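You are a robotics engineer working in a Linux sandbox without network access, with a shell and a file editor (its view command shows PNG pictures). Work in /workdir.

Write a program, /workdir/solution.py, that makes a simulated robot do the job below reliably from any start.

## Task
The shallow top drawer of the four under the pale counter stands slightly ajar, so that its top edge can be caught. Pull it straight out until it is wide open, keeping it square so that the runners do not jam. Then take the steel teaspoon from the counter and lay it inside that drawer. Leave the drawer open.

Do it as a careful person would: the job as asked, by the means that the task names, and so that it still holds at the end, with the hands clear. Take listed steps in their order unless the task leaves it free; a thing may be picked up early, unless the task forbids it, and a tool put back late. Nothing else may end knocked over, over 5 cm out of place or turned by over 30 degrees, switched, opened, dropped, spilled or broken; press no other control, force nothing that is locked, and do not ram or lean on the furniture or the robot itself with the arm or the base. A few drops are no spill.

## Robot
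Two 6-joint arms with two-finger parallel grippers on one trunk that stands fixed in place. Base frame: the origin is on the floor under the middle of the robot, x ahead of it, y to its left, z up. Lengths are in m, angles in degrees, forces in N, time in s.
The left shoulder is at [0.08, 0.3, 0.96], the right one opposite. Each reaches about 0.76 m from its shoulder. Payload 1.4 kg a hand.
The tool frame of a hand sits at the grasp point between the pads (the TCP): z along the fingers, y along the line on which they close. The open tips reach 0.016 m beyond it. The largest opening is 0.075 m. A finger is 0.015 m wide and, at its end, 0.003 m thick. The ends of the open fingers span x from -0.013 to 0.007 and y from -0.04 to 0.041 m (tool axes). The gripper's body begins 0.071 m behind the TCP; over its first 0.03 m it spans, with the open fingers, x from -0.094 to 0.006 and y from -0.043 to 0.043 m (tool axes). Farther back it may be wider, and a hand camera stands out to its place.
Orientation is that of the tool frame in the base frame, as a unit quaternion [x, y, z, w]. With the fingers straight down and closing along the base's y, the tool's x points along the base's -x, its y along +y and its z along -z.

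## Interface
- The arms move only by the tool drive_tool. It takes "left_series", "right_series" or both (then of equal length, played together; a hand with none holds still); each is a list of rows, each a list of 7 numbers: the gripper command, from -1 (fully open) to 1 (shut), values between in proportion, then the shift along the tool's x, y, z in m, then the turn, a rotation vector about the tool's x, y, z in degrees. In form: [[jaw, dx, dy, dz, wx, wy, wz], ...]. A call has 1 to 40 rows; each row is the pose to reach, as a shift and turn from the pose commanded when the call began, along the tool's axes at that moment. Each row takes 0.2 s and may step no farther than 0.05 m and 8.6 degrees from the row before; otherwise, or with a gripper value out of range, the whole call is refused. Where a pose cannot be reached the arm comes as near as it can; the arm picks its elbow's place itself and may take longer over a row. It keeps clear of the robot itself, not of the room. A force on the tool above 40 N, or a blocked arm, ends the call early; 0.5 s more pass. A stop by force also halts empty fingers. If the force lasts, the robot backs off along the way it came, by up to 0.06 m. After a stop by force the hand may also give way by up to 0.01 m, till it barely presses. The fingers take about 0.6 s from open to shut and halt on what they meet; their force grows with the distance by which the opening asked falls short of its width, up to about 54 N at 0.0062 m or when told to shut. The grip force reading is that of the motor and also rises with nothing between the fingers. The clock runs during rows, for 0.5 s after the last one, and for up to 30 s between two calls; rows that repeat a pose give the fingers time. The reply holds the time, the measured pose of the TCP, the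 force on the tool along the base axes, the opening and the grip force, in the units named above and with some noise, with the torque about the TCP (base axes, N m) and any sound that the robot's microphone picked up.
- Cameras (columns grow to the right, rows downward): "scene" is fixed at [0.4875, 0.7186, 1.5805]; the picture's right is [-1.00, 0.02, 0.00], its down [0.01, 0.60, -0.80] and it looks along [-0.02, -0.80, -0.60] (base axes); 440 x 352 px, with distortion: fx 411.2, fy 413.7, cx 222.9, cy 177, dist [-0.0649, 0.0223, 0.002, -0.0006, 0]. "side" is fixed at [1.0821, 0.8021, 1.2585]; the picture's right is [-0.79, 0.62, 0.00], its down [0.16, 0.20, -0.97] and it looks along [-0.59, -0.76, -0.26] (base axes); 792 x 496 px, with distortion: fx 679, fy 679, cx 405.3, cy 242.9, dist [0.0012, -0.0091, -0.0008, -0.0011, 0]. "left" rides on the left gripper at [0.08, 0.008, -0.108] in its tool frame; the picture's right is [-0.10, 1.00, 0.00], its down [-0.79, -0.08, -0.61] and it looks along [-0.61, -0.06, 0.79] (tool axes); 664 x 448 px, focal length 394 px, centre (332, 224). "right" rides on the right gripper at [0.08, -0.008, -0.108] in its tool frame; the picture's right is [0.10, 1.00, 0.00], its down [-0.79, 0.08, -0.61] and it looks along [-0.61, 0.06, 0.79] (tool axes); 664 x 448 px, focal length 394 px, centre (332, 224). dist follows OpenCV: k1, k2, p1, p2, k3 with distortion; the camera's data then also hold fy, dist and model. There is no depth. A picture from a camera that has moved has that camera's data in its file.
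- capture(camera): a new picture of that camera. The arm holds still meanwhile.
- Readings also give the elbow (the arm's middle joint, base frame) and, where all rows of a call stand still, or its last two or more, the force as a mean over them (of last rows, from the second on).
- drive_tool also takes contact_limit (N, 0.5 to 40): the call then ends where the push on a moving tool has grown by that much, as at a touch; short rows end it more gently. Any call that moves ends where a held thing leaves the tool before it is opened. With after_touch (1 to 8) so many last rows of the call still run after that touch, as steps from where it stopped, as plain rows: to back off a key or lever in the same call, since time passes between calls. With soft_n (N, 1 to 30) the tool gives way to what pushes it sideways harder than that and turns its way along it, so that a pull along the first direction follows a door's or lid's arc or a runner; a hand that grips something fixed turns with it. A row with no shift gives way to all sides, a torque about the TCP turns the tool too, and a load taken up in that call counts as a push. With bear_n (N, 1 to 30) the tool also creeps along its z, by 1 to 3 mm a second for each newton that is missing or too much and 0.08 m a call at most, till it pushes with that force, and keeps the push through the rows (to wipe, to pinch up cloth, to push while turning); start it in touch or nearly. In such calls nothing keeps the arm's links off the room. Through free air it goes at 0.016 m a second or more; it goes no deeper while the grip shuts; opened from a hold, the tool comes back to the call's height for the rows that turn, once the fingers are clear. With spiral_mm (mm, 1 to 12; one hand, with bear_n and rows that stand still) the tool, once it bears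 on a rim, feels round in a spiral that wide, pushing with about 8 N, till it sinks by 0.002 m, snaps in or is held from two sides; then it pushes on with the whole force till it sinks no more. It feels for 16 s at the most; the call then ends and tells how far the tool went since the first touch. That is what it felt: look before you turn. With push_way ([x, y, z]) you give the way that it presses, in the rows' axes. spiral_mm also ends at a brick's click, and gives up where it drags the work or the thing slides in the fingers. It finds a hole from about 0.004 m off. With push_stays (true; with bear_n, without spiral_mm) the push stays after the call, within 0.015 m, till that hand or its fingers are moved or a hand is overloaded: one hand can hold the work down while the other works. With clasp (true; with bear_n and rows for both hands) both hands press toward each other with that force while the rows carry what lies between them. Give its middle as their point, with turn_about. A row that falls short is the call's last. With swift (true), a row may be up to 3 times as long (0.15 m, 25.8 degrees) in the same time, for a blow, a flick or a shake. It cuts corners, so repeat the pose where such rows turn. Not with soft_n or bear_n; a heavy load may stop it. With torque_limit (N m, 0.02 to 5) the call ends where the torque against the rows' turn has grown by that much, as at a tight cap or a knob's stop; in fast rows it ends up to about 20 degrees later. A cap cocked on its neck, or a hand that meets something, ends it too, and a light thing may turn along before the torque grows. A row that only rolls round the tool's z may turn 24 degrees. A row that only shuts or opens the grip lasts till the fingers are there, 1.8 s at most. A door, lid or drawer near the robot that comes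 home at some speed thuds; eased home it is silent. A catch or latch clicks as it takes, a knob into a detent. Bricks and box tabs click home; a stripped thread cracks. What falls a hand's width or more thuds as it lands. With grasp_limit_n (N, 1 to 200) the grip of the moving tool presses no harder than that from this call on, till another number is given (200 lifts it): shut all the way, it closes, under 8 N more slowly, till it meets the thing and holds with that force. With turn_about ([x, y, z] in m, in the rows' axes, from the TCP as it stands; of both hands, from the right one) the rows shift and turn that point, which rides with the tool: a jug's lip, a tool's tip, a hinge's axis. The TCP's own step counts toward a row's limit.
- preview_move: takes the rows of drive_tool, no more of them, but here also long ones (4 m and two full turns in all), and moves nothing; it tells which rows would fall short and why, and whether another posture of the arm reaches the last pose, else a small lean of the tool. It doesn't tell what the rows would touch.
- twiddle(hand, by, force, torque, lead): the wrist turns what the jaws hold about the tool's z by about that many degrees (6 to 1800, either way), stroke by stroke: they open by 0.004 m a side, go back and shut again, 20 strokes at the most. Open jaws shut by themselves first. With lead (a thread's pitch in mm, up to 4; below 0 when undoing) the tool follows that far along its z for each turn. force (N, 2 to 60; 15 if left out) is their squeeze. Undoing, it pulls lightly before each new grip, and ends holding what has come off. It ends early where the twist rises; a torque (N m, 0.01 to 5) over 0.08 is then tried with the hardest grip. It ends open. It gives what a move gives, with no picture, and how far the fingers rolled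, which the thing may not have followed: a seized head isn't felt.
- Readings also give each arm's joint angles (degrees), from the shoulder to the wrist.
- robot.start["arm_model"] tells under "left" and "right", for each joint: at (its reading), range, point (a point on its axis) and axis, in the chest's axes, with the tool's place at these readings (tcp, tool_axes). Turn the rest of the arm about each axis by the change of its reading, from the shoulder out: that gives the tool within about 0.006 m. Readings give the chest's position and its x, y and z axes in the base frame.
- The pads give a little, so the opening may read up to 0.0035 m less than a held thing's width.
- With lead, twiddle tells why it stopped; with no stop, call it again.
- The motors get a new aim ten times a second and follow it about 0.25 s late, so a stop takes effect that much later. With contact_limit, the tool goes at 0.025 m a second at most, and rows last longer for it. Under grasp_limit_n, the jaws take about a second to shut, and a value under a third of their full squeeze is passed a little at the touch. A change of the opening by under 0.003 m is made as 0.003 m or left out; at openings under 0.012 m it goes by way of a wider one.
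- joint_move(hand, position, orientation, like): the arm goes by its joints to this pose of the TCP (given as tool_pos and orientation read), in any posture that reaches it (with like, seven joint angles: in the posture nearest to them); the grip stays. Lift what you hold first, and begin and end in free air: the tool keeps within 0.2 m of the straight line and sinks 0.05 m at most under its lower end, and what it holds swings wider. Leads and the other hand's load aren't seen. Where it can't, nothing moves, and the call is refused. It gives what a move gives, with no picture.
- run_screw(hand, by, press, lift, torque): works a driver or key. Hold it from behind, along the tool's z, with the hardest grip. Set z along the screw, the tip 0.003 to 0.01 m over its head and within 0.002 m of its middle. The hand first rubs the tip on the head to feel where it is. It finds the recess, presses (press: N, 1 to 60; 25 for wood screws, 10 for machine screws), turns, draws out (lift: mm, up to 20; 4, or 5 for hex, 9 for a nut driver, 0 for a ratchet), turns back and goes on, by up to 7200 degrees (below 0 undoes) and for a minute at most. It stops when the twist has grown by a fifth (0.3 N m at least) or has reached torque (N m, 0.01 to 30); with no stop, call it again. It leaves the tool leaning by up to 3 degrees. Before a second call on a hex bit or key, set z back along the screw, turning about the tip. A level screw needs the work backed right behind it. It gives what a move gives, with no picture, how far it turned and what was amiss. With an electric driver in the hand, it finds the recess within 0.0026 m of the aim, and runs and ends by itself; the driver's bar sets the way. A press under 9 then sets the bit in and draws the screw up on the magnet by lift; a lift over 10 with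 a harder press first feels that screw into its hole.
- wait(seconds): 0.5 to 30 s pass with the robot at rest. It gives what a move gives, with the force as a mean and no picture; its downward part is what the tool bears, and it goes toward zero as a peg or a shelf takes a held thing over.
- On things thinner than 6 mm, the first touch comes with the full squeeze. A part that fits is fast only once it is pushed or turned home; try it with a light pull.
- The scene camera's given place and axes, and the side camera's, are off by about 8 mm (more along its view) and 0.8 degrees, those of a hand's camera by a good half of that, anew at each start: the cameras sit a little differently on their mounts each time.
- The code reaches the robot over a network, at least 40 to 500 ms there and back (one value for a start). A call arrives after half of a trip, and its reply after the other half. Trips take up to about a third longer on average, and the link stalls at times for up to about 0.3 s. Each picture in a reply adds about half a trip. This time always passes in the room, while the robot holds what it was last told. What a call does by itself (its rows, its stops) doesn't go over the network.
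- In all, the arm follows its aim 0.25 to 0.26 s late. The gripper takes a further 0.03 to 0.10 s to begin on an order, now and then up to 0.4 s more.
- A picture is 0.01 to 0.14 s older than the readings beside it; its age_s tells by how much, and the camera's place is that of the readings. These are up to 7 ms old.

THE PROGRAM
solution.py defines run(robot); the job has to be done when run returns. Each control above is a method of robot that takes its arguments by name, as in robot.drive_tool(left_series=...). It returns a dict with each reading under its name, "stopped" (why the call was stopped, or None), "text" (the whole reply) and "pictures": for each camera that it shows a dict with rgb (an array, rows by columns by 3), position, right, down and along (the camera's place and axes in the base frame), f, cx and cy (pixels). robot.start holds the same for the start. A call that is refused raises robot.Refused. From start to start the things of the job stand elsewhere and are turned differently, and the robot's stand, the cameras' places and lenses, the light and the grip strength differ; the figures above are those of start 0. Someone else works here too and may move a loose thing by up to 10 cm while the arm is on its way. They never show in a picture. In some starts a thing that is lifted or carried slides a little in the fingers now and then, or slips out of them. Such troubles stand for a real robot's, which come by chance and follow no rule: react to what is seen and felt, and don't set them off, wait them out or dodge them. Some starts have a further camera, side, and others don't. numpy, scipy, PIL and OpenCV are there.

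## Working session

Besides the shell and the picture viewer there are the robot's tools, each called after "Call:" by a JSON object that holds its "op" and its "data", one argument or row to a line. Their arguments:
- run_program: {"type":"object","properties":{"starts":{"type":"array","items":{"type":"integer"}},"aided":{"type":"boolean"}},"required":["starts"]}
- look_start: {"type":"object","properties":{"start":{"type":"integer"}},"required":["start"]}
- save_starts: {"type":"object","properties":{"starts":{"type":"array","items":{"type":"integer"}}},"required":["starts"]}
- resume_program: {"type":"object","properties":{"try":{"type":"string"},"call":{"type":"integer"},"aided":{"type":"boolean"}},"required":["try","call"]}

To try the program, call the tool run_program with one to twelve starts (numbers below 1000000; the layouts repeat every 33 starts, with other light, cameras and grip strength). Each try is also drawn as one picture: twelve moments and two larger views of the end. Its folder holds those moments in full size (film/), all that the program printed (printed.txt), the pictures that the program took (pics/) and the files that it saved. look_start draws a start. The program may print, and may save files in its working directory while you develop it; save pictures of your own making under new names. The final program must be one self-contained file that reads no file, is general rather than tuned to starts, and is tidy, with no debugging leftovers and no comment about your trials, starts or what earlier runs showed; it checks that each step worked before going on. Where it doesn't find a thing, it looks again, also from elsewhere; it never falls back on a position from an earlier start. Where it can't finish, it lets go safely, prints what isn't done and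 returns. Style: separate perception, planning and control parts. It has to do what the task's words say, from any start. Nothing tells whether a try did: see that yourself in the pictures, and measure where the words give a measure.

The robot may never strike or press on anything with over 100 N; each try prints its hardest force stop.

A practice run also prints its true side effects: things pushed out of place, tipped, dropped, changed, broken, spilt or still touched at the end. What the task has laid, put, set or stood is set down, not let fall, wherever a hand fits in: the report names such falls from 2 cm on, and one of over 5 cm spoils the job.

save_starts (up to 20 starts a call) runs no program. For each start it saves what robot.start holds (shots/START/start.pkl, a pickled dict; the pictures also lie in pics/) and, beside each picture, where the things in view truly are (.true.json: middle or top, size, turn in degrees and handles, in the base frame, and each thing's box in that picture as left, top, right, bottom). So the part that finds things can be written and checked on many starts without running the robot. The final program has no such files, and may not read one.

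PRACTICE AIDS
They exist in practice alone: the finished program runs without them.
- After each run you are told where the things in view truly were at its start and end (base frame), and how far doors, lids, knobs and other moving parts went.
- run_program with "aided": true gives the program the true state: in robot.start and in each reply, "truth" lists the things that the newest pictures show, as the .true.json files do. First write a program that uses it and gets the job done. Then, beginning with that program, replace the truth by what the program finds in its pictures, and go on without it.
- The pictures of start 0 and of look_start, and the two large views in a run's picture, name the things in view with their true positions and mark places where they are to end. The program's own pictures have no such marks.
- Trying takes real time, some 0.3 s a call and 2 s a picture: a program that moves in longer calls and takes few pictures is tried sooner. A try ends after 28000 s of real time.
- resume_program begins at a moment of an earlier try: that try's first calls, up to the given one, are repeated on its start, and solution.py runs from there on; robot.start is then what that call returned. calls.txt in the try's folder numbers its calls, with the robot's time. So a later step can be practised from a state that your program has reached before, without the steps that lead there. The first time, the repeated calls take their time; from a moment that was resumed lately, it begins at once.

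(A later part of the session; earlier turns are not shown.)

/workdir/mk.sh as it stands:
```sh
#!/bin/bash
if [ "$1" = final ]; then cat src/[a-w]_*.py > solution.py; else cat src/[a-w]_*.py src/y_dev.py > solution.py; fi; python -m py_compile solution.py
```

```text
truly, parts that move: top tea counter drawer slides from 0 (shut) to 475 (open) mm: 50 at the start, 50 to 460.8 on the way, 460.8 at the end; dial turns from 0 (shut) to 355 (open) degrees: 0 at the start, 0 to 0 on the way, 0 at the end; electric cooking pot heat dial turns from 210 (shut) to 0 (open) degrees: 210 at the start, 210 to 210 on the way, 210 at the end; left tea counter cupboard door turns from 0 (shut) to 94 (open) degrees: 0 at the start, 0 to 0 on the way, 0 at the end; second tea counter drawer slides from 0 (shut) to 475 (open) mm: 0 at the start, 0 to 0 on the way, 0 at the end; kettle switch turns from 0 (shut) to 14 (open) degrees: 0 at the start, 0 to 0 on the way, 0 at the end; third tea counter drawer slides from 0 (shut) to 475 (open) mm: 0 at the start, 0 to 0 on the way, 0 at the end
                                                                                                                                                                                                                                                                                                                                                                                                                                                                                                                                                                                                                                                                                                                                                                                                                                                                                                                                                                                                                                                                                                                                                                                                                                                                                                                                                        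                                                                                                                                                                                                                                                                                                                                                                                                                                                                                                                                                                                                                                                                                                                                                                                                                                         
pull_drawer 7 None 0.4638 goal 0.4630
find_spoon 9 (-0.069,0.267,0.91,-162) mugs [-0.16 0.14 -0.21 0.28]
approach 11 True r [-0.0649 0.274 0.91 -156 27.5 0] -0.000
pinch 11 True 0.0049
carry 11 True [0.14 0.12 0.77 -149 25 0]
find_spoon 13 (0.135,0.115,0.77,-153) mugs [-0.16 0.14 -0.21 0.28]
measure_drawer 14 None 0.4629 +-0.0016
MB 195 t 123.0 looks 15 todo ['draw the hands clear']

start 203: the program ran to its end; ended at 139 s after 61 calls; force stops 0; side effects: none; picture: runs/015_start203/film.png
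truly, at the start (base frame, m): top tea counter drawer middle [0.851, -0.161, 0.787], slid to 0.05 (shut 0.0, open 0.475); teaspoon middle [0.647, -0.118, 0.917], turned 50.0 degrees; kitchen timer middle [0.325, -0.566, 0.927], turned -135.0 degrees; dial middle [0.325, -0.566, 0.958], turned to 0.0 degrees (shut 0.0, open 355.0); electric cooking pot heat dial middle [0.561, -0.575, 0.962], turned to 210.0 degrees (shut 210.0, open 0.0); left tea counter cupboard door middle [0.385, -0.418, 0.515], turned to 0.0 degrees (shut 0.0, open 94.0)
truly, at the end (base frame, m): top tea counter drawer middle [0.562, 0.128, 0.787], slid to 0.4584 (shut 0.0, open 0.475); teaspoon middle [0.615, -0.007, 0.775], turned 16.0 degrees; top tea counter drawer inside top [0.609, 0.081, 0.768], turned -135.0 degrees; dial middle [0.325, -0.566, 0.958], turned to 0.0 degrees (shut 0.0, open 355.0); kitchen timer middle [0.325, -0.566, 0.927], turned -135.0 degrees; electric cooking pot heat dial middle [0.561, -0.575, 0.962], turned to 210.0 degrees (shut 210.0, open 0.0); electric cooking pot lid middle [0.653, -0.667, 1.125], turned -135.0 degrees; electric cooking pot middle [0.653, -0.667, 1.005], turned -135.0 degrees
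truly, parts that move: top tea counter drawer slides from 0 (shut) to 475 (open) mm: 50 at the start, 50 to 458.4 on the way, 458.4 at the end; dial turns from 0 (shut) to 355 (open) degrees: 0 at the start, 0 to 0 on the way, 0 at the end; electric cooking pot heat dial turns from 210 (shut) to 0 (open) degrees: 210 at the start, 210 to 210 on the way, 210 at the end; left tea counter cupboard door turns from 0 (shut) to 94 (open) degrees: 0 at the start, 0 to 0 on the way, 0 at the end; second tea counter drawer slides from 0 (shut) to 475 (open) mm: 0 at the start, 0 to 0 on the way, 0 at the end; kettle switch turns from 0 (shut) to 14 (open) degrees: 0 at the start, 0 to 0 on the way, 0 at the end; third tea counter drawer slides from 0 (shut) to 475 (open) mm: 0 at the start, 0 to 0 on the way, 0 at the end
                                                                                                                                                                                                                                                                                                                                                                                                                                                                                                                                                                                                                                                                                                                                                                                                                                                                                                                                                                                                                                                                                                                                                                                                                                                                                                                                                                                                                                                                                                                                                                                                                                      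                                                                                                                                                                                                                                                                                                                                                                                                                                                                                                                                                               
pull_drawer 7 None 0.4663 goal 0.4630
find_spoon 9 (-0.021,0.108,0.91,-85) mugs [-0.16 -0.07 -0.2 0.08]
approach 11 True r [-0.021 0.108 0.91 -92.5 40 0] -0.000
pinch 11 True 0.0019
carry 11 True [0.1 0.06 0.77 -105 35 0]
find_spoon 13 (0.078,0.051,0.77,-119) mugs [-0.16 -0.07 -0.2 0.08]
measure_drawer 14 None 0.4606 +-0.0016
MB 194 t 138.6 looks 15 todo ['draw the hands clear']

start 204: the program ran to its end; ended at 121 s after 61 calls; force stops 0; side effects: none; picture: runs/015_start204/film.png
truly, at the start (base frame, m): top tea counter drawer middle [0.851, -0.232, 0.787], slid to 0.05 (shut 0.0, open 0.475); teaspoon middle [0.695, -0.18, 0.917], turned 135.0 degrees; kitchen timer middle [0.325, -0.636, 0.927], turned -135.0 degrees; dial middle [0.325, -0.636, 0.958], turned to 0.0 degrees (shut 0.0, open 355.0); electric cooking pot heat dial middle [0.561, -0.645, 0.962], turned to 210.0 degrees (shut 210.0, open 0.0); mug middle [0.783, -0.32, 0.957], turned -115.0 degrees; left tea counter cupboard door middle [0.385, -0.489, 0.515], turned to 0.0 degrees (shut 0.0, open 94.0)
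truly, at the end (base frame, m): top tea counter drawer middle [0.562, 0.057, 0.787], slid to 0.4588 (shut 0.0, open 0.475); teaspoon middle [0.55, -0.082, 0.775], turned -176.0 degrees; top tea counter drawer inside top [0.609, 0.01, 0.768], turned -135.0 degrees; dial middle [0.325, -0.636, 0.958], turned to 0.0 degrees (shut 0.0, open 355.0); kitchen timer middle [0.325, -0.636, 0.927], turned -135.0 degrees; electric cooking pot heat dial middle [0.561, -0.645, 0.962], turned to 210.0 degrees (shut 210.0, open 0.0); electric cooking pot lid middle [0.653, -0.738, 1.125], turned -135.0 degrees
truly, parts that move: top tea counter drawer slides from 0 (shut) to 475 (open) mm: 50 at the start, 50 to 458.8 on the way, 458.8 at the end; dial turns from 0 (shut) to 355 (open) degrees: 0 at the start, 0 to 0 on the way, 0 at the end; electric cooking pot heat dial turns from 210 (shut) to 0 (open) degrees: 210 at the start, 210 to 210 on the way, 210 at the end; left tea counter cupboard door turns from 0 (shut) to 94 (open) degrees: 0 at the start, 0 to 0 on the way, 0 at the end; second tea counter drawer slides from 0 (shut) to 475 (open) mm: 0 at the start, 0 to 0 on the way, 0 at the end; kettle switch turns from 0 (shut) to 14 (open) degrees: 0 at the start, 0 to 0 on the way, 0 at the end; third tea counter drawer slides from 0 (shut) to 475 (open) mm: 0 at the start, 0 to 0 on the way, 0 at the end
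                                                                                                                                                                                                                                                                                                                                                                                                                                                                                                                                                                                                                                                                                                                                                                                                                                                                                                                                                                                                                                                                                                                                                                                                                                                                                                                                                                                                                                                                                                                                                                                                                                                                                                                                                                                                                                                                                                                                                                                                                                                                                                                                                                                                        
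pull_drawer 7 None 0.4664 goal 0.4630
find_spoon 9 (-0.045,0.074,0.91,1) mugs [-0.16 -0.06 -0.2 0.09]
approach 11 True r [-0.0331 0.075 0.91 -143 50 0] 0.015
pinch 11 True 0.0015
carry 11 True [0.14 0.105 0.77 -140 45 0]
find_spoon 13 (0.130,0.106,0.77,47) mugs [-0.16 -0.06 -0.2 0.09]
measure_drawer 14 None 0.4609 +-0.0017
MB 193 t 120.5 looks 15 todo ['draw the hands clear']

start 205: the program ran to its end; ended at 211 s after 101 calls; force stops 0; side effects: none; picture: runs/015_start205/film.png
truly, at the start (base frame, m): top tea counter drawer middle [0.886, -0.196, 0.787], slid to 0.05 (shut 0.0, open 0.475); teaspoon middle [0.66, -0.205, 0.917], turned 21.0 degrees; kitchen timer middle [0.361, -0.601, 0.927], turned -135.0 degrees; dial middle [0.361, -0.601, 0.958], turned to 0.0 degrees (shut 0.0, open 355.0); electric cooking pot heat dial middle [0.596, -0.61, 0.962], turned to 210.0 degrees (shut 210.0, open 0.0); left tea counter cupboard door middle [0.42, -0.454, 0.515], turned to 0.0 degrees (shut 0.0, open 94.0); mug middle [0.83, -0.274, 0.957], turned -115.0 degrees
truly, at the end (base frame, m): top tea counter drawer middle [0.597, 0.093, 0.787], slid to 0.4594 (shut 0.0, open 0.475); teaspoon middle [0.571, -0.037, 0.775], turned 120.0 degrees; top tea counter drawer inside top [0.644, 0.046, 0.768], turned -135.0 degrees; dial middle [0.361, -0.601, 0.958], turned to 0.0 degrees (shut 0.0, open 355.0); kitchen timer middle [0.361, -0.601, 0.927], turned -135.0 degrees; electric cooking pot heat dial middle [0.596, -0.61, 0.962], turned to 210.0 degrees (shut 210.0, open 0.0); electric cooking pot lid middle [0.688, -0.702, 1.125], turned -135.0 degrees
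truly, parts that move: top tea counter drawer slides from 0 (shut) to 475 (open) mm: 50 at the start, 50 to 459.5 on the way, 459.4 at the end; dial turns from 0 (shut) to 355 (open) degrees: 0 at the start, 0 to 0 on the way, 0 at the end; electric cooking pot heat dial turns from 210 (shut) to 0 (open) degrees: 210 at the start, 210 to 210 on the way, 210 at the end; left tea counter cupboard door turns from 0 (shut) to 94 (open) degrees: 0 at the start, 0 to 0 on the way, 0 at the end; second tea counter drawer slides from 0 (shut) to 475 (open) mm: 0 at the start, 0 to 0 on the way, 0 at the end; kettle switch turns from 0 (shut) to 14 (open) degrees: 0 at the start, 0 to 0 on the way, 0 at the end; third tea counter drawer slides from 0 (shut) to 475 (open) mm: 0 at the start, 0 to 0 on the way, 0 at the end
                                                                                                                                                                                                                                                                                                                                                                                                                                                                                                                                                                                                                                                                                                                                                                                                                                                                                                                                                                                                                                                                                                                                                                                                                                                                                                                                                                                                                      
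pull_drawer 7 None 0.4662 goal 0.4630
find_spoon 9 (-0.039,0.166,0.91,-113) mugs [-0.16 -0.07 -0.2 0.08]
approach 11 True r [-0.0329 0.178 0.91 -121 37.5 0] 0.015
pinch 11 True 0.0053
! carry 93.1 stopped in row 5 (right hand): the held thing left the tool; the commanded pose is now the {'stopped in row 5 (right hand)': 'the held thing left the tool; the commanded pose is now the measured one'}
carry 11 False [0.14 0.105 0.77 -138 35 0]
find_spoon 13 (0.092,0.123,0.77,-19) mugs [-0.16 -0.07 -0.2 0.08]
approach 15 True l [0.0948 0.123 0.77 -190 42.5 0] 0.015
! pinch 129.2 stopped in row 1 (left hand): the held thing left the tool; the commanded pose is now the  {'stopped in row 1 (left hand)': 'the held thing left the tool; the commanded pose is now the measured one'}
pinch 15 False 0.0
find_spoon 17 (0.106,0.125,0.77,-8) mugs [-0.16 -0.07 -0.2 0.08]
approach 19 True l [0.1 0.13 0.77 -180 40 0] 0.000
pinch 19 True 0.002
carry 19 True [0.14 0.12 0.77 -184 35 0]
find_spoon 21 (0.146,0.107,0.77,-14) mugs [-0.16 -0.07 -0.2 0.08]
measure_drawer 22 None 0.4601 +-0.0016
MB 206 t 210.8 looks 23 todo ['draw the hands clear']

start 206: the program ran to its end; ended at 143 s after 64 calls; force stops 0; side effects: none; picture: runs/015_start206/film.png
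truly, at the start (base frame, m): top tea counter drawer middle [0.851, -0.09, 0.787], slid to 0.05 (shut 0.0, open 0.475); teaspoon middle [0.486, -0.32, 0.917], turned -23.0 degrees; kitchen timer middle [0.325, -0.495, 0.927], turned -135.0 degrees; dial middle [0.325, -0.495, 0.958], turned to 0.0 degrees (shut 0.0, open 355.0); electric cooking pot heat dial middle [0.561, -0.504, 0.962], turned to 210.0 degrees (shut 210.0, open 0.0); mug middle [0.67, -0.292, 0.957], turned -115.0 degrees; left tea counter cupboard door middle [0.385, -0.348, 0.515], turned to 0.0 degrees (shut 0.0, open 94.0)
truly, at the end (base frame, m): top tea counter drawer middle [0.563, 0.198, 0.787], slid to 0.4577 (shut 0.0, open 0.475); teaspoon middle [0.515, 0.041, 0.775], turned -23.0 degrees; top tea counter drawer inside top [0.61, 0.151, 0.768], turned -135.0 degrees; dial middle [0.325, -0.495, 0.958], turned to 0.0 degrees (shut 0.0, open 355.0); kitchen timer middle [0.325, -0.495, 0.927], turned -135.0 degrees; electric cooking pot heat dial middle [0.561, -0.504, 0.962], turned to 210.0 degrees (shut 210.0, open 0.0); electric cooking pot lid middle [0.653, -0.596, 1.125], turned -135.0 degrees; electric cooking pot middle [0.653, -0.596, 1.005], turned -135.0 degrees; mug middle [0.67, -0.292, 0.957], turned -115.0 degrees; induction plate heat dial middle [0.119, -0.77, 0.947], turned to 210.0 degrees (shut 210.0, open 0.0); induction plate middle [0.3, -0.838, 0.942], turned -135.0 degrees
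truly, parts that move: top tea counter drawer slides from 0 (shut) to 475 (open) mm: 50 at the start, 50 to 457.7 on the way, 457.7 at the end; dial turns from 0 (shut) to 355 (open) degrees: 0 at the start, 0 to 0 on the way, 0 at the end; electric cooking pot heat dial turns from 210 (shut) to 0 (open) degrees: 210 at the start, 210 to 210 on the way, 210 at the end; left tea counter cupboard door turns from 0 (shut) to 94 (open) degrees: 0 at the start, 0 to 0 on the way, 0 at the end; induction plate heat dial turns from 210 (shut) to 0 (open) degrees: 210 at the start, 210 to 210 on the way, 210 at the end; second tea counter drawer slides from 0 (shut) to 475 (open) mm: 0 at the start, 0 to 0 on the way, 0 at the end; kettle switch turns from 0 (shut) to 14 (open) degrees: 0 at the start, 0 to 0 on the way, 0 at the end; third tea counter drawer slides from 0 (shut) to 475 (open) mm: 0 at the start, 0 to 0 on the way, 0 at the end
                                                                                                                                                                                                                                                                                                                                                                                                                                                                                                                                                                                                                                                                                                                                                                                                                                                                                                                                                                                                                                                                                                                                                                                                                                                                                                                                                                                                                                                                                                        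                                                                                                                                                                                                                                                                                                                                                                                                                                                                                                                                                                                                                                                                                          
pull_drawer 7 None 0.4619 goal 0.4630
find_spoon 11 (-0.110,0.418,0.91,-159) mugs [-0.2 0.26 -0.17 0.11]
approach 13 True r [-0.0977 0.424 0.91 -153 27.5 0] -0.000
pinch 13 True 0.0048
carry 13 True [0.14 0.15 0.77 -158 35 0]
find_spoon 15 (0.139,0.144,0.77,-157) mugs [-0.2 0.26 -0.17 0.11]
measure_drawer 16 None 0.4610 +-0.0017
MB 193 t 142.9 looks 17 todo ['draw the hands clear']

start 207: the program ran to its end; ended at 122 s after 61 calls; force stops 0; side effects: none; picture: runs/015_start207/film.png
truly, at the start (base frame, m): top tea counter drawer middle [0.886, -0.126, 0.787], slid to 0.05 (shut 0.0, open 0.475); teaspoon middle [0.689, -0.136, 0.917], turned -160.0 degrees; kitchen timer middle [0.361, -0.53, 0.927], turned -135.0 degrees; dial middle [0.361, -0.53, 0.958], turned to 0.0 degrees (shut 0.0, open 355.0); electric cooking pot heat dial middle [0.596, -0.539, 0.962], turned to 210.0 degrees (shut 210.0, open 0.0); left tea counter cupboard door middle [0.42, -0.383, 0.515], turned to 0.0 degrees (shut 0.0, open 94.0)
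truly, at the end (base frame, m): top tea counter drawer middle [0.597, 0.164, 0.787], slid to 0.4596 (shut 0.0, open 0.475); teaspoon middle [0.579, 0.021, 0.775], turned 169.0 degrees; top tea counter drawer inside top [0.644, 0.117, 0.768], turned -135.0 degrees; dial middle [0.361, -0.53, 0.958], turned to 0.0 degrees (shut 0.0, open 355.0); kitchen timer middle [0.361, -0.53, 0.927], turned -135.0 degrees; electric cooking pot heat dial middle [0.596, -0.539, 0.962], turned to 210.0 degrees (shut 210.0, open 0.0); electric cooking pot lid middle [0.688, -0.631, 1.125], turned -135.0 degrees; electric cooking pot middle [0.688, -0.631, 1.005], turned -135.0 degrees; induction plate heat dial middle [0.155, -0.805, 0.947], turned to 210.0 degrees (shut 210.0, open 0.0)
truly, parts that move: top tea counter drawer slides from 0 (shut) to 475 (open) mm: 50 at the start, 50 to 459.6 on the way, 459.6 at the end; dial turns from 0 (shut) to 355 (open) degrees: 0 at the start, 0 to 0 on the way, 0 at the end; electric cooking pot heat dial turns from 210 (shut) to 0 (open) degrees: 210 at the start, 210 to 210 on the way, 210 at the end; left tea counter cupboard door turns from 0 (shut) to 94 (open) degrees: 0 at the start, 0 to 0 on the way, 0 at the end; induction plate heat dial turns from 210 (shut) to 0 (open) degrees: 210 at the start, 210 to 210 on the way, 210 at the end; second tea counter drawer slides from 0 (shut) to 475 (open) mm: 0 at the start, 0 to 0 on the way, 0 at the end; kettle switch turns from 0 (shut) to 14 (open) degrees: 0 at the start, 0 to 0 on the way, 0 at the end; third tea counter drawer slides from 0 (shut) to 475 (open) mm: 0 at the start, 0 to 0 on the way, 0 at the end
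                                                                                                                                                                                                                                                                                                                                                                                                                                                                                                                                                                                                                                                                                                                                                                                                                                                                                                                                                                                                                                                                                                                                                                                                                                                                                                                                                                                                                                                                                                                                                                                                                                                                                                                                                                                                                                                                                                                                                                                                                                                                                                                                                                                                         
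pull_drawer 7 None 0.4652 goal 0.4630
find_spoon 9 (-0.061,0.146,0.91,65) mugs [-0.22 0.04 -0.26 0.19]
approach 11 True r [-0.0573 0.159 0.91 -116 45 0] 0.015
pinch 11 True 0.005
carry 11 True [0.14 0.12 0.77 -148 40 0]
find_spoon 13 (0.129,0.110,0.77,34) mugs [-0.22 0.04 -0.26 0.19]
measure_drawer 14 None 0.4621 +-0.0017
MB 192 t 122.1 looks 15 todo ['draw the hands clear']

start 208: the program ran to its end; ended at 174 s after 71 calls; force stops 0; side effects: none; picture: runs/015_start208/film.png
truly, at the start (base frame, m): top tea counter drawer middle [0.886, -0.196, 0.787], slid to 0.05 (shut 0.0, open 0.475); teaspoon middle [0.6, -0.328, 0.917], turned -170.0 degrees; kitchen timer middle [0.361, -0.601, 0.927], turned -135.0 degrees; dial middle [0.361, -0.601, 0.958], turned to 0.0 degrees (shut 0.0, open 355.0); mug middle [0.704, -0.399, 0.957], turned -115.0 degrees; electric cooking pot heat dial middle [0.596, -0.61, 0.962], turned to 210.0 degrees (shut 210.0, open 0.0); mug middle [0.774, -0.258, 0.957], turned -155.0 degrees; left tea counter cupboard door middle [0.42, -0.454, 0.515], turned to 0.0 degrees (shut 0.0, open 94.0)
truly, at the end (base frame, m): top tea counter drawer middle [0.604, 0.087, 0.787], slid to 0.4501 (shut 0.0, open 0.475); teaspoon middle [0.597, -0.013, 0.775], turned -164.0 degrees; top tea counter drawer inside top [0.651, 0.04, 0.768], turned -135.0 degrees; dial middle [0.361, -0.601, 0.958], turned to 0.0 degrees (shut 0.0, open 355.0); kitchen timer middle [0.361, -0.601, 0.927], turned -135.0 degrees; electric cooking pot heat dial middle [0.596, -0.61, 0.962], turned to 210.0 degrees (shut 210.0, open 0.0); mug middle [0.704, -0.399, 0.957], turned -115.0 degrees; electric cooking pot lid middle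 [0.688, -0.702, 1.125], turned -135.0 degrees
truly, parts that move: top tea counter drawer slides from 0 (shut) to 475 (open) mm: 50 at the start, 50 to 450.1 on the way, 450.1 at the end; dial turns from 0 (shut) to 355 (open) degrees: 0 at the start, 0 to 0 on the way, 0 at the end; electric cooking pot heat dial turns from 210 (shut) to 0 (open) degrees: 210 at the start, 210 to 210 on the way, 210 at the end; left tea counter cupboard door turns from 0 (shut) to 94 (open) degrees: 0 at the start, 0 to 0 on the way, 0 at the end; second tea counter drawer slides from 0 (shut) to 475 (open) mm: 0 at the start, 0 to 0 on the way, 0 at the end; kettle switch turns from 0 (shut) to 14 (open) degrees: 0 at the start, 0 to 0 on the way, 0 at the end; third tea counter drawer slides from 0 (shut) to 475 (open) mm: 0 at the start, 0 to 0 on the way, 0 at the end
                                                                                                                                                                                                                                                                                                                                                                                                                                                                                                                                                                                                                                                                                                                                                                                                                                                                                                                                                                                                                                                                                                                                                                                                                                                                                                                                                                                                                                                                                                                                                                                       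                                                                                                                                                                                                                                                                                                                                                                                                                                                                                       
pull_drawer 7 None 0.4609 goal 0.4630
find_spoon 9 (-0.085,0.295,0.91,55) mugs [-0.17 0.1 -0.2 0.26]
approach 10 False r [-0.0855 0.295 0.91 -128 27.5 0] 0.000
find_spoon 13 (-0.052,0.209,0.91,56) mugs [-0.17 0.1 -0.21 0.26]
approach 15 True r [-0.0494 0.205 0.91 -125 35 0] 0.000
pinch 15 True 0.0055
carry 15 True [0.14 0.075 0.77 -122 35 0]
find_spoon 17 (0.144,0.077,0.77,60) mugs [-0.17 0.1 -0.21 0.26]
measure_drawer 18 None 0.4564 +-0.0018
MB 203 t 174.0 looks 19 todo ['draw the hands clear']

start 209: the program ran to its end; ended at 149 s after 64 calls; force stops 0; side effects: none; picture: runs/015_start209/film.png
truly, at the start (base frame, m): top tea counter drawer middle [0.886, -0.196, 0.787], slid to 0.05 (shut 0.0, open 0.475); teaspoon middle [0.542, -0.354, 0.917], turned -3.0 degrees; kitchen timer middle [0.361, -0.601, 0.927], turned -135.0 degrees; dial middle [0.361, -0.601, 0.958], turned to 0.0 degrees (shut 0.0, open 355.0); mug middle [0.699, -0.404, 0.957], turned -115.0 degrees; electric cooking pot heat dial middle [0.596, -0.61, 0.962], turned to 210.0 degrees (shut 210.0, open 0.0); mug middle [0.769, -0.263, 0.957], turned -155.0 degrees; left tea counter cupboard door middle [0.42, -0.454, 0.515], turned to 0.0 degrees (shut 0.0, open 94.0)
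truly, at the end (base frame, m): top tea counter drawer middle [0.594, 0.096, 0.787], slid to 0.4639 (shut 0.0, open 0.475); teaspoon middle [0.561, -0.053, 0.775], turned -19.0 degrees; top tea counter drawer inside top [0.641, 0.049, 0.768], turned -135.0 degrees; dial middle [0.361, -0.601, 0.958], turned to 0.0 degrees (shut 0.0, open 355.0); kitchen timer middle [0.361, -0.601, 0.927], turned -135.0 degrees; electric cooking pot heat dial middle [0.596, -0.61, 0.962], turned to 210.0 degrees (shut 210.0, open 0.0); mug middle [0.699, -0.404, 0.957], turned -115.0 degrees
truly, parts that move: top tea counter drawer slides from 0 (shut) to 475 (open) mm: 50 at the start, 50 to 463.9 on the way, 463.9 at the end; dial turns from 0 (shut) to 355 (open) degrees: 0 at the start, 0 to 0 on the way, 0 at the end; electric cooking pot heat dial turns from 210 (shut) to 0 (open) degrees: 210 at the start, 210 to 210 on the way, 210 at the end; left tea counter cupboard door turns from 0 (shut) to 94 (open) degrees: 0 at the start, 0 to 0 on the way, 0 at the end; second tea counter drawer slides from 0 (shut) to 475 (open) mm: 0 at the start, 0 to 0 on the way, 0 at the end; kettle switch turns from 0 (shut) to 14 (open) degrees: 0 at the start, 0 to 0 on the way, 0 at the end; third tea counter drawer slides from 0 (shut) to 475 (open) mm: 0 at the start, 0 to 0 on the way, 0 at the end
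                                                                                                                                                                                                                                                                                                                                                                                                                                                                                                                                                                                                                                                                                                                                                                                                                                                                                                                                                                                                                                                                                                                                                                                                                                                                                                                                                                                                                                                                                                                                                                                                                                                                                                                                                                                                                                                                                                                                                                                                                                                                                                                                                                                                  
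pull_drawer 7 None 0.4671 goal 0.4630
find_spoon 11 (-0.064,0.357,0.91,-137) mugs [-0.17 0.11 -0.2 0.26]
approach 13 True r [-0.0608 0.362 0.91 -137 27.5 0] -0.000
pinch 13 True 0.005
carry 13 True [0.14 0.135 0.77 -154 25 0]
find_spoon 15 (0.141,0.129,0.77,-154) mugs [-0.17 0.11 -0.2 0.26]
measure_drawer 16 None 0.4649 +-0.0015
MB 202 t 149.2 looks 17 todo ['draw the hands clear']

start 210: the program ran to its end; ended at 147 s after 76 calls; force stops 0; side effects: none; picture: runs/015_start210/film.png
truly, at the start (base frame, m): top tea counter drawer middle [0.78, -0.161, 0.787], slid to 0.05 (shut 0.0, open 0.475); teaspoon middle [0.536, -0.263, 0.917], turned 40.0 degrees; kitchen timer middle [0.255, -0.566, 0.927], turned -135.0 degrees; dial middle [0.255, -0.566, 0.958], turned to 0.0 degrees (shut 0.0, open 355.0); electric cooking pot heat dial middle [0.49, -0.575, 0.962], turned to 210.0 degrees (shut 210.0, open 0.0); left tea counter cupboard door middle [0.314, -0.418, 0.515], turned to 0.0 degrees (shut 0.0, open 94.0); mug middle [0.685, -0.359, 0.957], turned -115.0 degrees
truly, at the end (base frame, m): top tea counter drawer middle [0.518, 0.102, 0.787], slid to 0.4215 (shut 0.0, open 0.475); teaspoon middle [0.535, 0.003, 0.776], turned 34.0 degrees; top tea counter drawer inside top [0.565, 0.055, 0.768], turned -135.0 degrees; dial middle [0.255, -0.566, 0.958], turned to 0.0 degrees (shut 0.0, open 355.0); kitchen timer middle [0.255, -0.566, 0.927], turned -135.0 degrees; electric cooking pot heat dial middle [0.49, -0.575, 0.962], turned to 210.0 degrees (shut 210.0, open 0.0); electric cooking pot lid middle [0.582, -0.667, 1.125], turned -135.0 degrees; electric cooking pot middle [0.582, -0.667, 1.005], turned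 -135.0 degrees; mug middle [0.685, -0.359, 0.957], turned -115.0 degrees
truly, parts that move: top tea counter drawer slides from 0 (shut) to 475 (open) mm: 50 at the start, 50 to 421.5 on the way, 421.5 at the end; dial turns from 0 (shut) to 355 (open) degrees: 0 at the start, 0 to 0 on the way, 0 at the end; electric cooking pot heat dial turns from 210 (shut) to 0 (open) degrees: 210 at the start, 210 to 210 on the way, 210 at the end; left tea counter cupboard door turns from 0 (shut) to 94 (open) degrees: 0 at the start, 0 to 0 on the way, 0 at the end; second tea counter drawer slides from 0 (shut) to 475 (open) mm: 0 at the start, 0 to 0 on the way, 0 at the end; kettle switch turns from 0 (shut) to 14 (open) degrees: 0 at the start, 0 to 0 on the way, 0 at the end; third tea counter drawer slides from 0 (shut) to 475 (open) mm: 0 at the start, 0 to 0 on the way, 0 at the end
                                                                                                                                                                                                                                                                                                                                                                                                                                                                                                                                                                                                                                                                                                                                                                                                                                                                                                                                                                                                                                                                                                                                                                                                                                                                                                                                                                                                                                                                                                                                                            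                                                                                       
pull_drawer 7 None 0.4249 goal 0.4241
find_spoon 9 (-0.093,0.248,0.91,-94) mugs [-0.22 0.04 -0.26 0.19]
approach 11 True r [-0.0911 0.251 0.91 -101 27.5 0] -0.000
pinch 11 True 0.0047
! carry 85.9 stopped in row 6 (right hand): the held thing left the tool; the commanded pose is now the {'stopped in row 6 (right hand)': 'the held thing left the tool; the commanded pose is now the measured one'}
carry 11 False [0.1 0.06 0.77 -103 25 0]
find_spoon 13 (-0.047,0.207,0.91,-96) mugs [-0.22 0.04 -0.26 0.19]
approach 15 True r [-0.0433 0.208 0.91 -104 27.5 0] -0.000
pinch 15 True 0.0042
! carry 124.2  {'right hand out of reach, approached as far as the arm can': "row 1 (row 1: the arm can't take that pose from
carry 15 True [0.1 0.06 0.77 -103 25 0]
find_spoon 17 (0.097,0.055,0.77,-100) mugs [-0.22 0.04 -0.26 0.19]
measure_drawer 18 None 0.4229 +-0.0014
MB 195 t 147.0 looks 19 todo ['draw the hands clear']

start 211: the program ran to its end; ended at 136 s after 64 calls; force stops 0; side effects: none; picture: runs/015_start211/film.png
truly, at the start (base frame, m): top tea counter drawer middle [0.816, -0.196, 0.787], slid to 0.05 (shut 0.0, open 0.475); teaspoon middle [0.523, -0.287, 0.917], turned -138.0 degrees; kitchen timer middle [0.29, -0.601, 0.927], turned -135.0 degrees; dial middle [0.29, -0.601, 0.958], turned to 0.0 degrees (shut 0.0, open 355.0); mug middle [0.656, -0.376, 0.957], turned -115.0 degrees; electric cooking pot heat dial middle [0.525, -0.61, 0.962], turned to 210.0 degrees (shut 210.0, open 0.0); left tea counter cupboard door middle [0.349, -0.454, 0.515], turned to 0.0 degrees (shut 0.0, open 94.0); mug middle [0.727, -0.235, 0.957], turned -155.0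 degrees
truly, at the end (base frame, m): top tea counter drawer middle [0.526, 0.093, 0.787], slid to 0.4595 (shut 0.0, open 0.475); teaspoon middle [0.575, -0.046, 0.775], turned -141.0 degrees; top tea counter drawer inside top [0.573, 0.046, 0.768], turned -135.0 degrees; dial middle [0.29, -0.601, 0.958], turned to 0.0 degrees (shut 0.0, open 355.0); kitchen timer middle [0.29, -0.601, 0.927], turned -135.0 degrees; electric cooking pot heat dial middle [0.525, -0.61, 0.962], turned to 210.0 degrees (shut 210.0, open 0.0); mug middle [0.656, -0.376, 0.957], turned -115.0 degrees; electric cooking pot lid middle [0.617, -0.702, 1.125], turned -135.0 degrees; electric cooking pot middle [0.617, -0.702, 1.005], turned -135.0 degrees
truly, parts that move: top tea counter drawer slides from 0 (shut) to 475 (open) mm: 50 at the start, 50 to 459.5 on the way, 459.5 at the end; dial turns from 0 (shut) to 355 (open) degrees: 0 at the start, 0 to 0 on the way, 0 at the end; electric cooking pot heat dial turns from 210 (shut) to 0 (open) degrees: 210 at the start, 210 to 210 on the way, 210 at the end; left tea counter cupboard door turns from 0 (shut) to 94 (open) degrees: 0 at the start, 0 to 0 on the way, 0 at the end; second tea counter drawer slides from 0 (shut) to 475 (open) mm: 0 at the start, 0 to 0 on the way, 0 at the end; kettle switch turns from 0 (shut) to 14 (open) degrees: 0 at the start, 0 to 0 on the way, 0 at the end; third tea counter drawer slides from 0 (shut) to 475 (open) mm: 0 at the start, 0 to 0 on the way, 0 at the end
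                                                                                                                                                                                                                                                                                                                                                                                                                                                                                                                                                                                                                                                                                                                                                                                                                                                                                                                                                                                                                                                                                                                                                                                                                                                                                                                                                                                                                                                                                                                                                                                                                                                                                                                                                                                                                                                                                                                                                                                                                                                                                                                                                                                                      
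pull_drawer 7 None 0.4617 goal 0.4630
find_spoon 11 (-0.052,0.271,0.91,86) mugs [-0.17 0.07 -0.21 0.22]
approach 13 True r [-0.0511 0.269 0.91 -103 27.5 0] 0.000
pinch 13 True 0.0017
carry 13 True [0.1 0.06 0.77 -107 25 0]
find_spoon 15 (0.086,0.064,0.77,83) mugs [-0.17 0.07 -0.21 0.22]
measure_drawer 16 None 0.4611 +-0.0016
MB 199 t 136.3 looks 17 todo ['draw the hands clear']
```

```bash
cd /workdir && grep -n -A12 "## approach 11" runs/015_start205/printed.txt | cut -c1-170; grep -n -A8 "## approach 15" runs/015_start205/printed.txt | cut -c1-170; grep -n -B3 -A8 "out of reach" runs/015_start210/printed.txt | cut -c1-520 | head -16
```

```text
45:## approach 11 True r [-0.0329 0.178 0.91 -121 37.5 0] 0.015
46-  r t 83.1 n 8 at [-0.0307  0.1843  0.9285] q [ 8. 56. 40. 49. 88. -3.] F [-2.8, -0.9, 0.2] op 0.0502 0.1  
47-  r t 84.0 n 1 at [-0.0304  0.1818  0.9267] q [ 8. 56. 40. 49. 88. -2.] F [-1.2, -1.3, 3.2] op 0.0498 0.1  
48-  r t 85.2 n 1 at [-0.0304  0.182   0.9264] q [ 8. 56. 40. 48. 88. -2.] F [-10.4, -2.6, -1.5] op 0.0502 0.1  
49-  r t 86.5 n 1 at [-0.0295  0.1813  0.9264] q [ 8. 56. 41. 48. 87. -2.] F [-1.9, -0.1, 2.3] op 0.0053 57.4  
50-  r t 88.2 n 5 at [-0.0196  0.1955  0.9382] q [ 8. 54. 39. 54. 88. -2.] F [3.6, 0.0, -1.6] op 0.0053 57.0  
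51-  r t 89.5 n 3 at [-0.0227  0.1938  0.9555] q [ 8. 53. 38. 54. 88. -2.] F [-3.7, -0.9, -2.8] op 0.0053 56.9  
52-## pinch 11 True 0.0053
53-  r t 93.1 n 15 at [0.0278 0.1581 0.9703] q [16. 53. 35. 55. 96.  8.] F [0.2, 0.1, -1.0] op 0.0 27.5 stopped in row 5 (right hand): the held thing left the tool; the c
54-## ! carry 93.1 stopped in row 5 (right hand): the held thing left the tool; the commanded pose is now the {'stopped in row 5 (right hand)': 'the held thing left the t
55-## carry 11 False [0.14 0.105 0.77 -138 35 0]
56-  r t 94.6 n 1 at [0.0275 0.1581 0.9705] q [16. 53. 36. 55. 96.  8.] F [0.0, 0.2, -0.3] op 0.03 0.0  
57-  r t 95.9 n 1 at [0.0274 0.158  0.9705] q [16. 53. 35. 55. 96.  8.] F [-0.9, 0.1, -0.2] op 0.0746 0.1  
76:## approach 15 True l [0.0948 0.123 0.77 -190 42.5 0] 0.015
77-  l t 123.3 n 8 at [0.1023 0.1205 0.7863] q [ 31.  78.  31.  31.  72. -17.] F [-7.8, 5.3, 1.5] op 0.0502 0.1  
78-  l t 124.2 n 1 at [0.1007 0.1208 0.7866] q [ 32.  79.  29.  32.  73. -17.] F [3.7, -0.4, 1.3] op 0.0502 0.0  
79-  l t 125.1 n 1 at [0.1006 0.1212 0.7864] q [ 32.  79.  28.  32.  73. -17.] F [3.1, -1.9, 1.4] op 0.0502 0.1  
80-  l t 126.4 n 1 at [0.0989 0.1229 0.7863] q [ 32.  79.  28.  32.  72. -17.] F [4.9, -2.8, 1.2] op 0.0043 57.3  
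81-  l t 128.1 n 5 at [0.1228 0.124  0.7934] q [ 31.  72.  39.  32.  73. -17.] F [12.1, -6.6, -2.9] op 0.0 22.6  
82-  l t 129.2 n 4 at [0.1231 0.1262 0.792 ] q [ 32.  72.  39.  32.  72. -17.] F [3.3, -1.8, 0.2] op 0.0 44.0 stopped in row 1 (left hand): the held thing left the tool; 
83-## ! pinch 129.2 stopped in row 1 (left hand): the held thing left the tool; the commanded pose is now the  {'stopped in row 1 (left hand)': 'the held thing left the t
84-## pinch 15 False 0.0
83-  r t 121.3 n 5 at [0.1004 0.0606 0.7872] q [34. 62. 55. 36. 91.  1.] F [1.7, 1.6, 1.4] op 0.0042 57.7  
84-  r t 122.0 n 1 at [0.1002 0.0603 0.7859] q [34. 62. 56. 34. 91.  1.] F [4.1, 3.3, 3.0] op 0.0042 58.0  
85-  r t 122.8 n 1 at [0.1001 0.0605 0.786 ] q [34. 61. 57. 33. 91.  1.] F [6.5, 4.6, 2.9] op 0.0042 58.2  
86:  r t 124.2 n 1 at [0.1004 0.0606 0.7867] q [34. 61. 57. 34. 91.  1.] F [-4.9, -3.7, -0.3] op 0.0302 0.0  {'right hand out of reach, approached as far as the arm can': "row 1 (row 1: the arm can't take that pose from this posture; short by 0.0 m and 3.0 degrees)"}
87:## ! carry 124.2  {'right hand out of reach, approached as far as the arm can': "row 1 (row 1: the arm can't take that pose from
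88-## carry 15 True [0.1 0.06 0.77 -103 25 0]
89-  r t 125.3 n 3 at [0.1029 0.0765 0.8125] q [34. 56. 61. 37. 91.  1.] F [4.3, 4.0, -3.0] op 0.0302 0.1  
90-  r t 126.5 n 1 at [0.103  0.0748 0.8169] q [34. 55. 61. 36. 91.  1.] F [3.8, 2.9, -1.4] op 0.0744 0.1  
91-  r t 131.8 n 21 at [-0.0678  0.5074  1.0775] q [-25.  -3.  86.  72.  89.  -0.] F [1.7, 1.2, 2.0] op 0.0744 0.1  
92-  l t 135.6 n 15 at [0.2198 0.0829 0.9813] q [29. 36. 57. 74. 86.  4.] F [-9.8, 4.5, -4.9] op 0.0598 0.1  
93-  look 16 sight_spoon innov [-1.4 -1.1 -0.8] [-0.1  0.  -0.1] share 0.83 57 open 0.4248
94-search_spoon 16 (0.096,0.055,0.77,-99) 5.8 
95-  l t 139.4 n 4 at [0.1876 0.047  0.9497] q [ 26.  48.  42.  77.  80. -18.] F [-11.4, 5.1, -4.1] op 0.0598 0.0  
--
111-find_spoon 13 (-0.047,0.207,0.91,-96) mugs [-0.22 0.04 -0.26 0.19]
112-approach 15 True r [-0.0433 0.208 0.91 -104 27.5 0] -0.000
```

View /workdir/runs/015_start205/film.png

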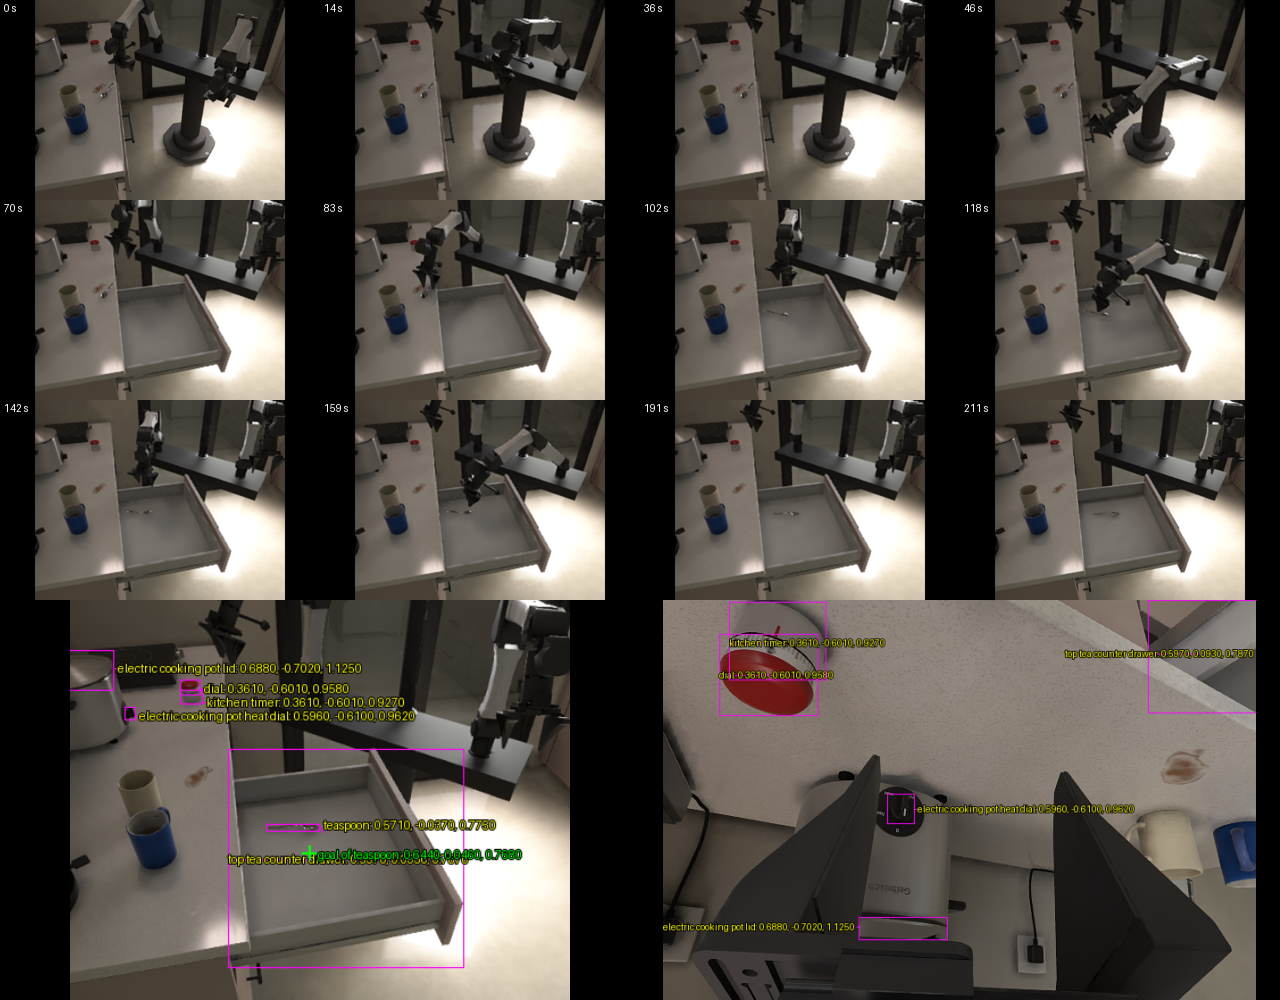

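```bash
cd /workdir && ./mk.sh final && tail -14 solution.py && grep -n "open(\|pickle\|truth\|print(" solution.py
```

```text
        arm.grip(Gripper.WIDEST)
        return np.array([x, y, surface])


def run(robot):
    job = Job(robot)
    try:
        job.do()
    except Exception as reason:
        print(f"Not done: {', '.join(job.to_do)} ({reason}).")
        with contextlib.suppress(robot.Refused):
            job.let_go()
    else:
        print("Done: the top drawer is wide open and the teaspoon lies in it.")
971:    def wide_open(self):
979:        stroke = [grasps.shifted([x, 0, 0]) for x in np.linspace(0, self.wide_open() - self.site.opening, 10)]
1292:    def drawer_is_open(self):
1293:        return self.planner.wide_open() - 0.025 < self.site.opening < self.planner.room_for_drawer() - 0.003
1297:            if self.drawer_is_open():
1303:        if not self.drawer_is_open():
1320:                self.slide(arm, start + self.planner.wide_open() - self.site.opening)
1464:        print(f"Not done: {', '.join(job.to_do)} ({reason}).")
1468:        print("Done: the top drawer is wide open and the teaspoon lies in it.")
```

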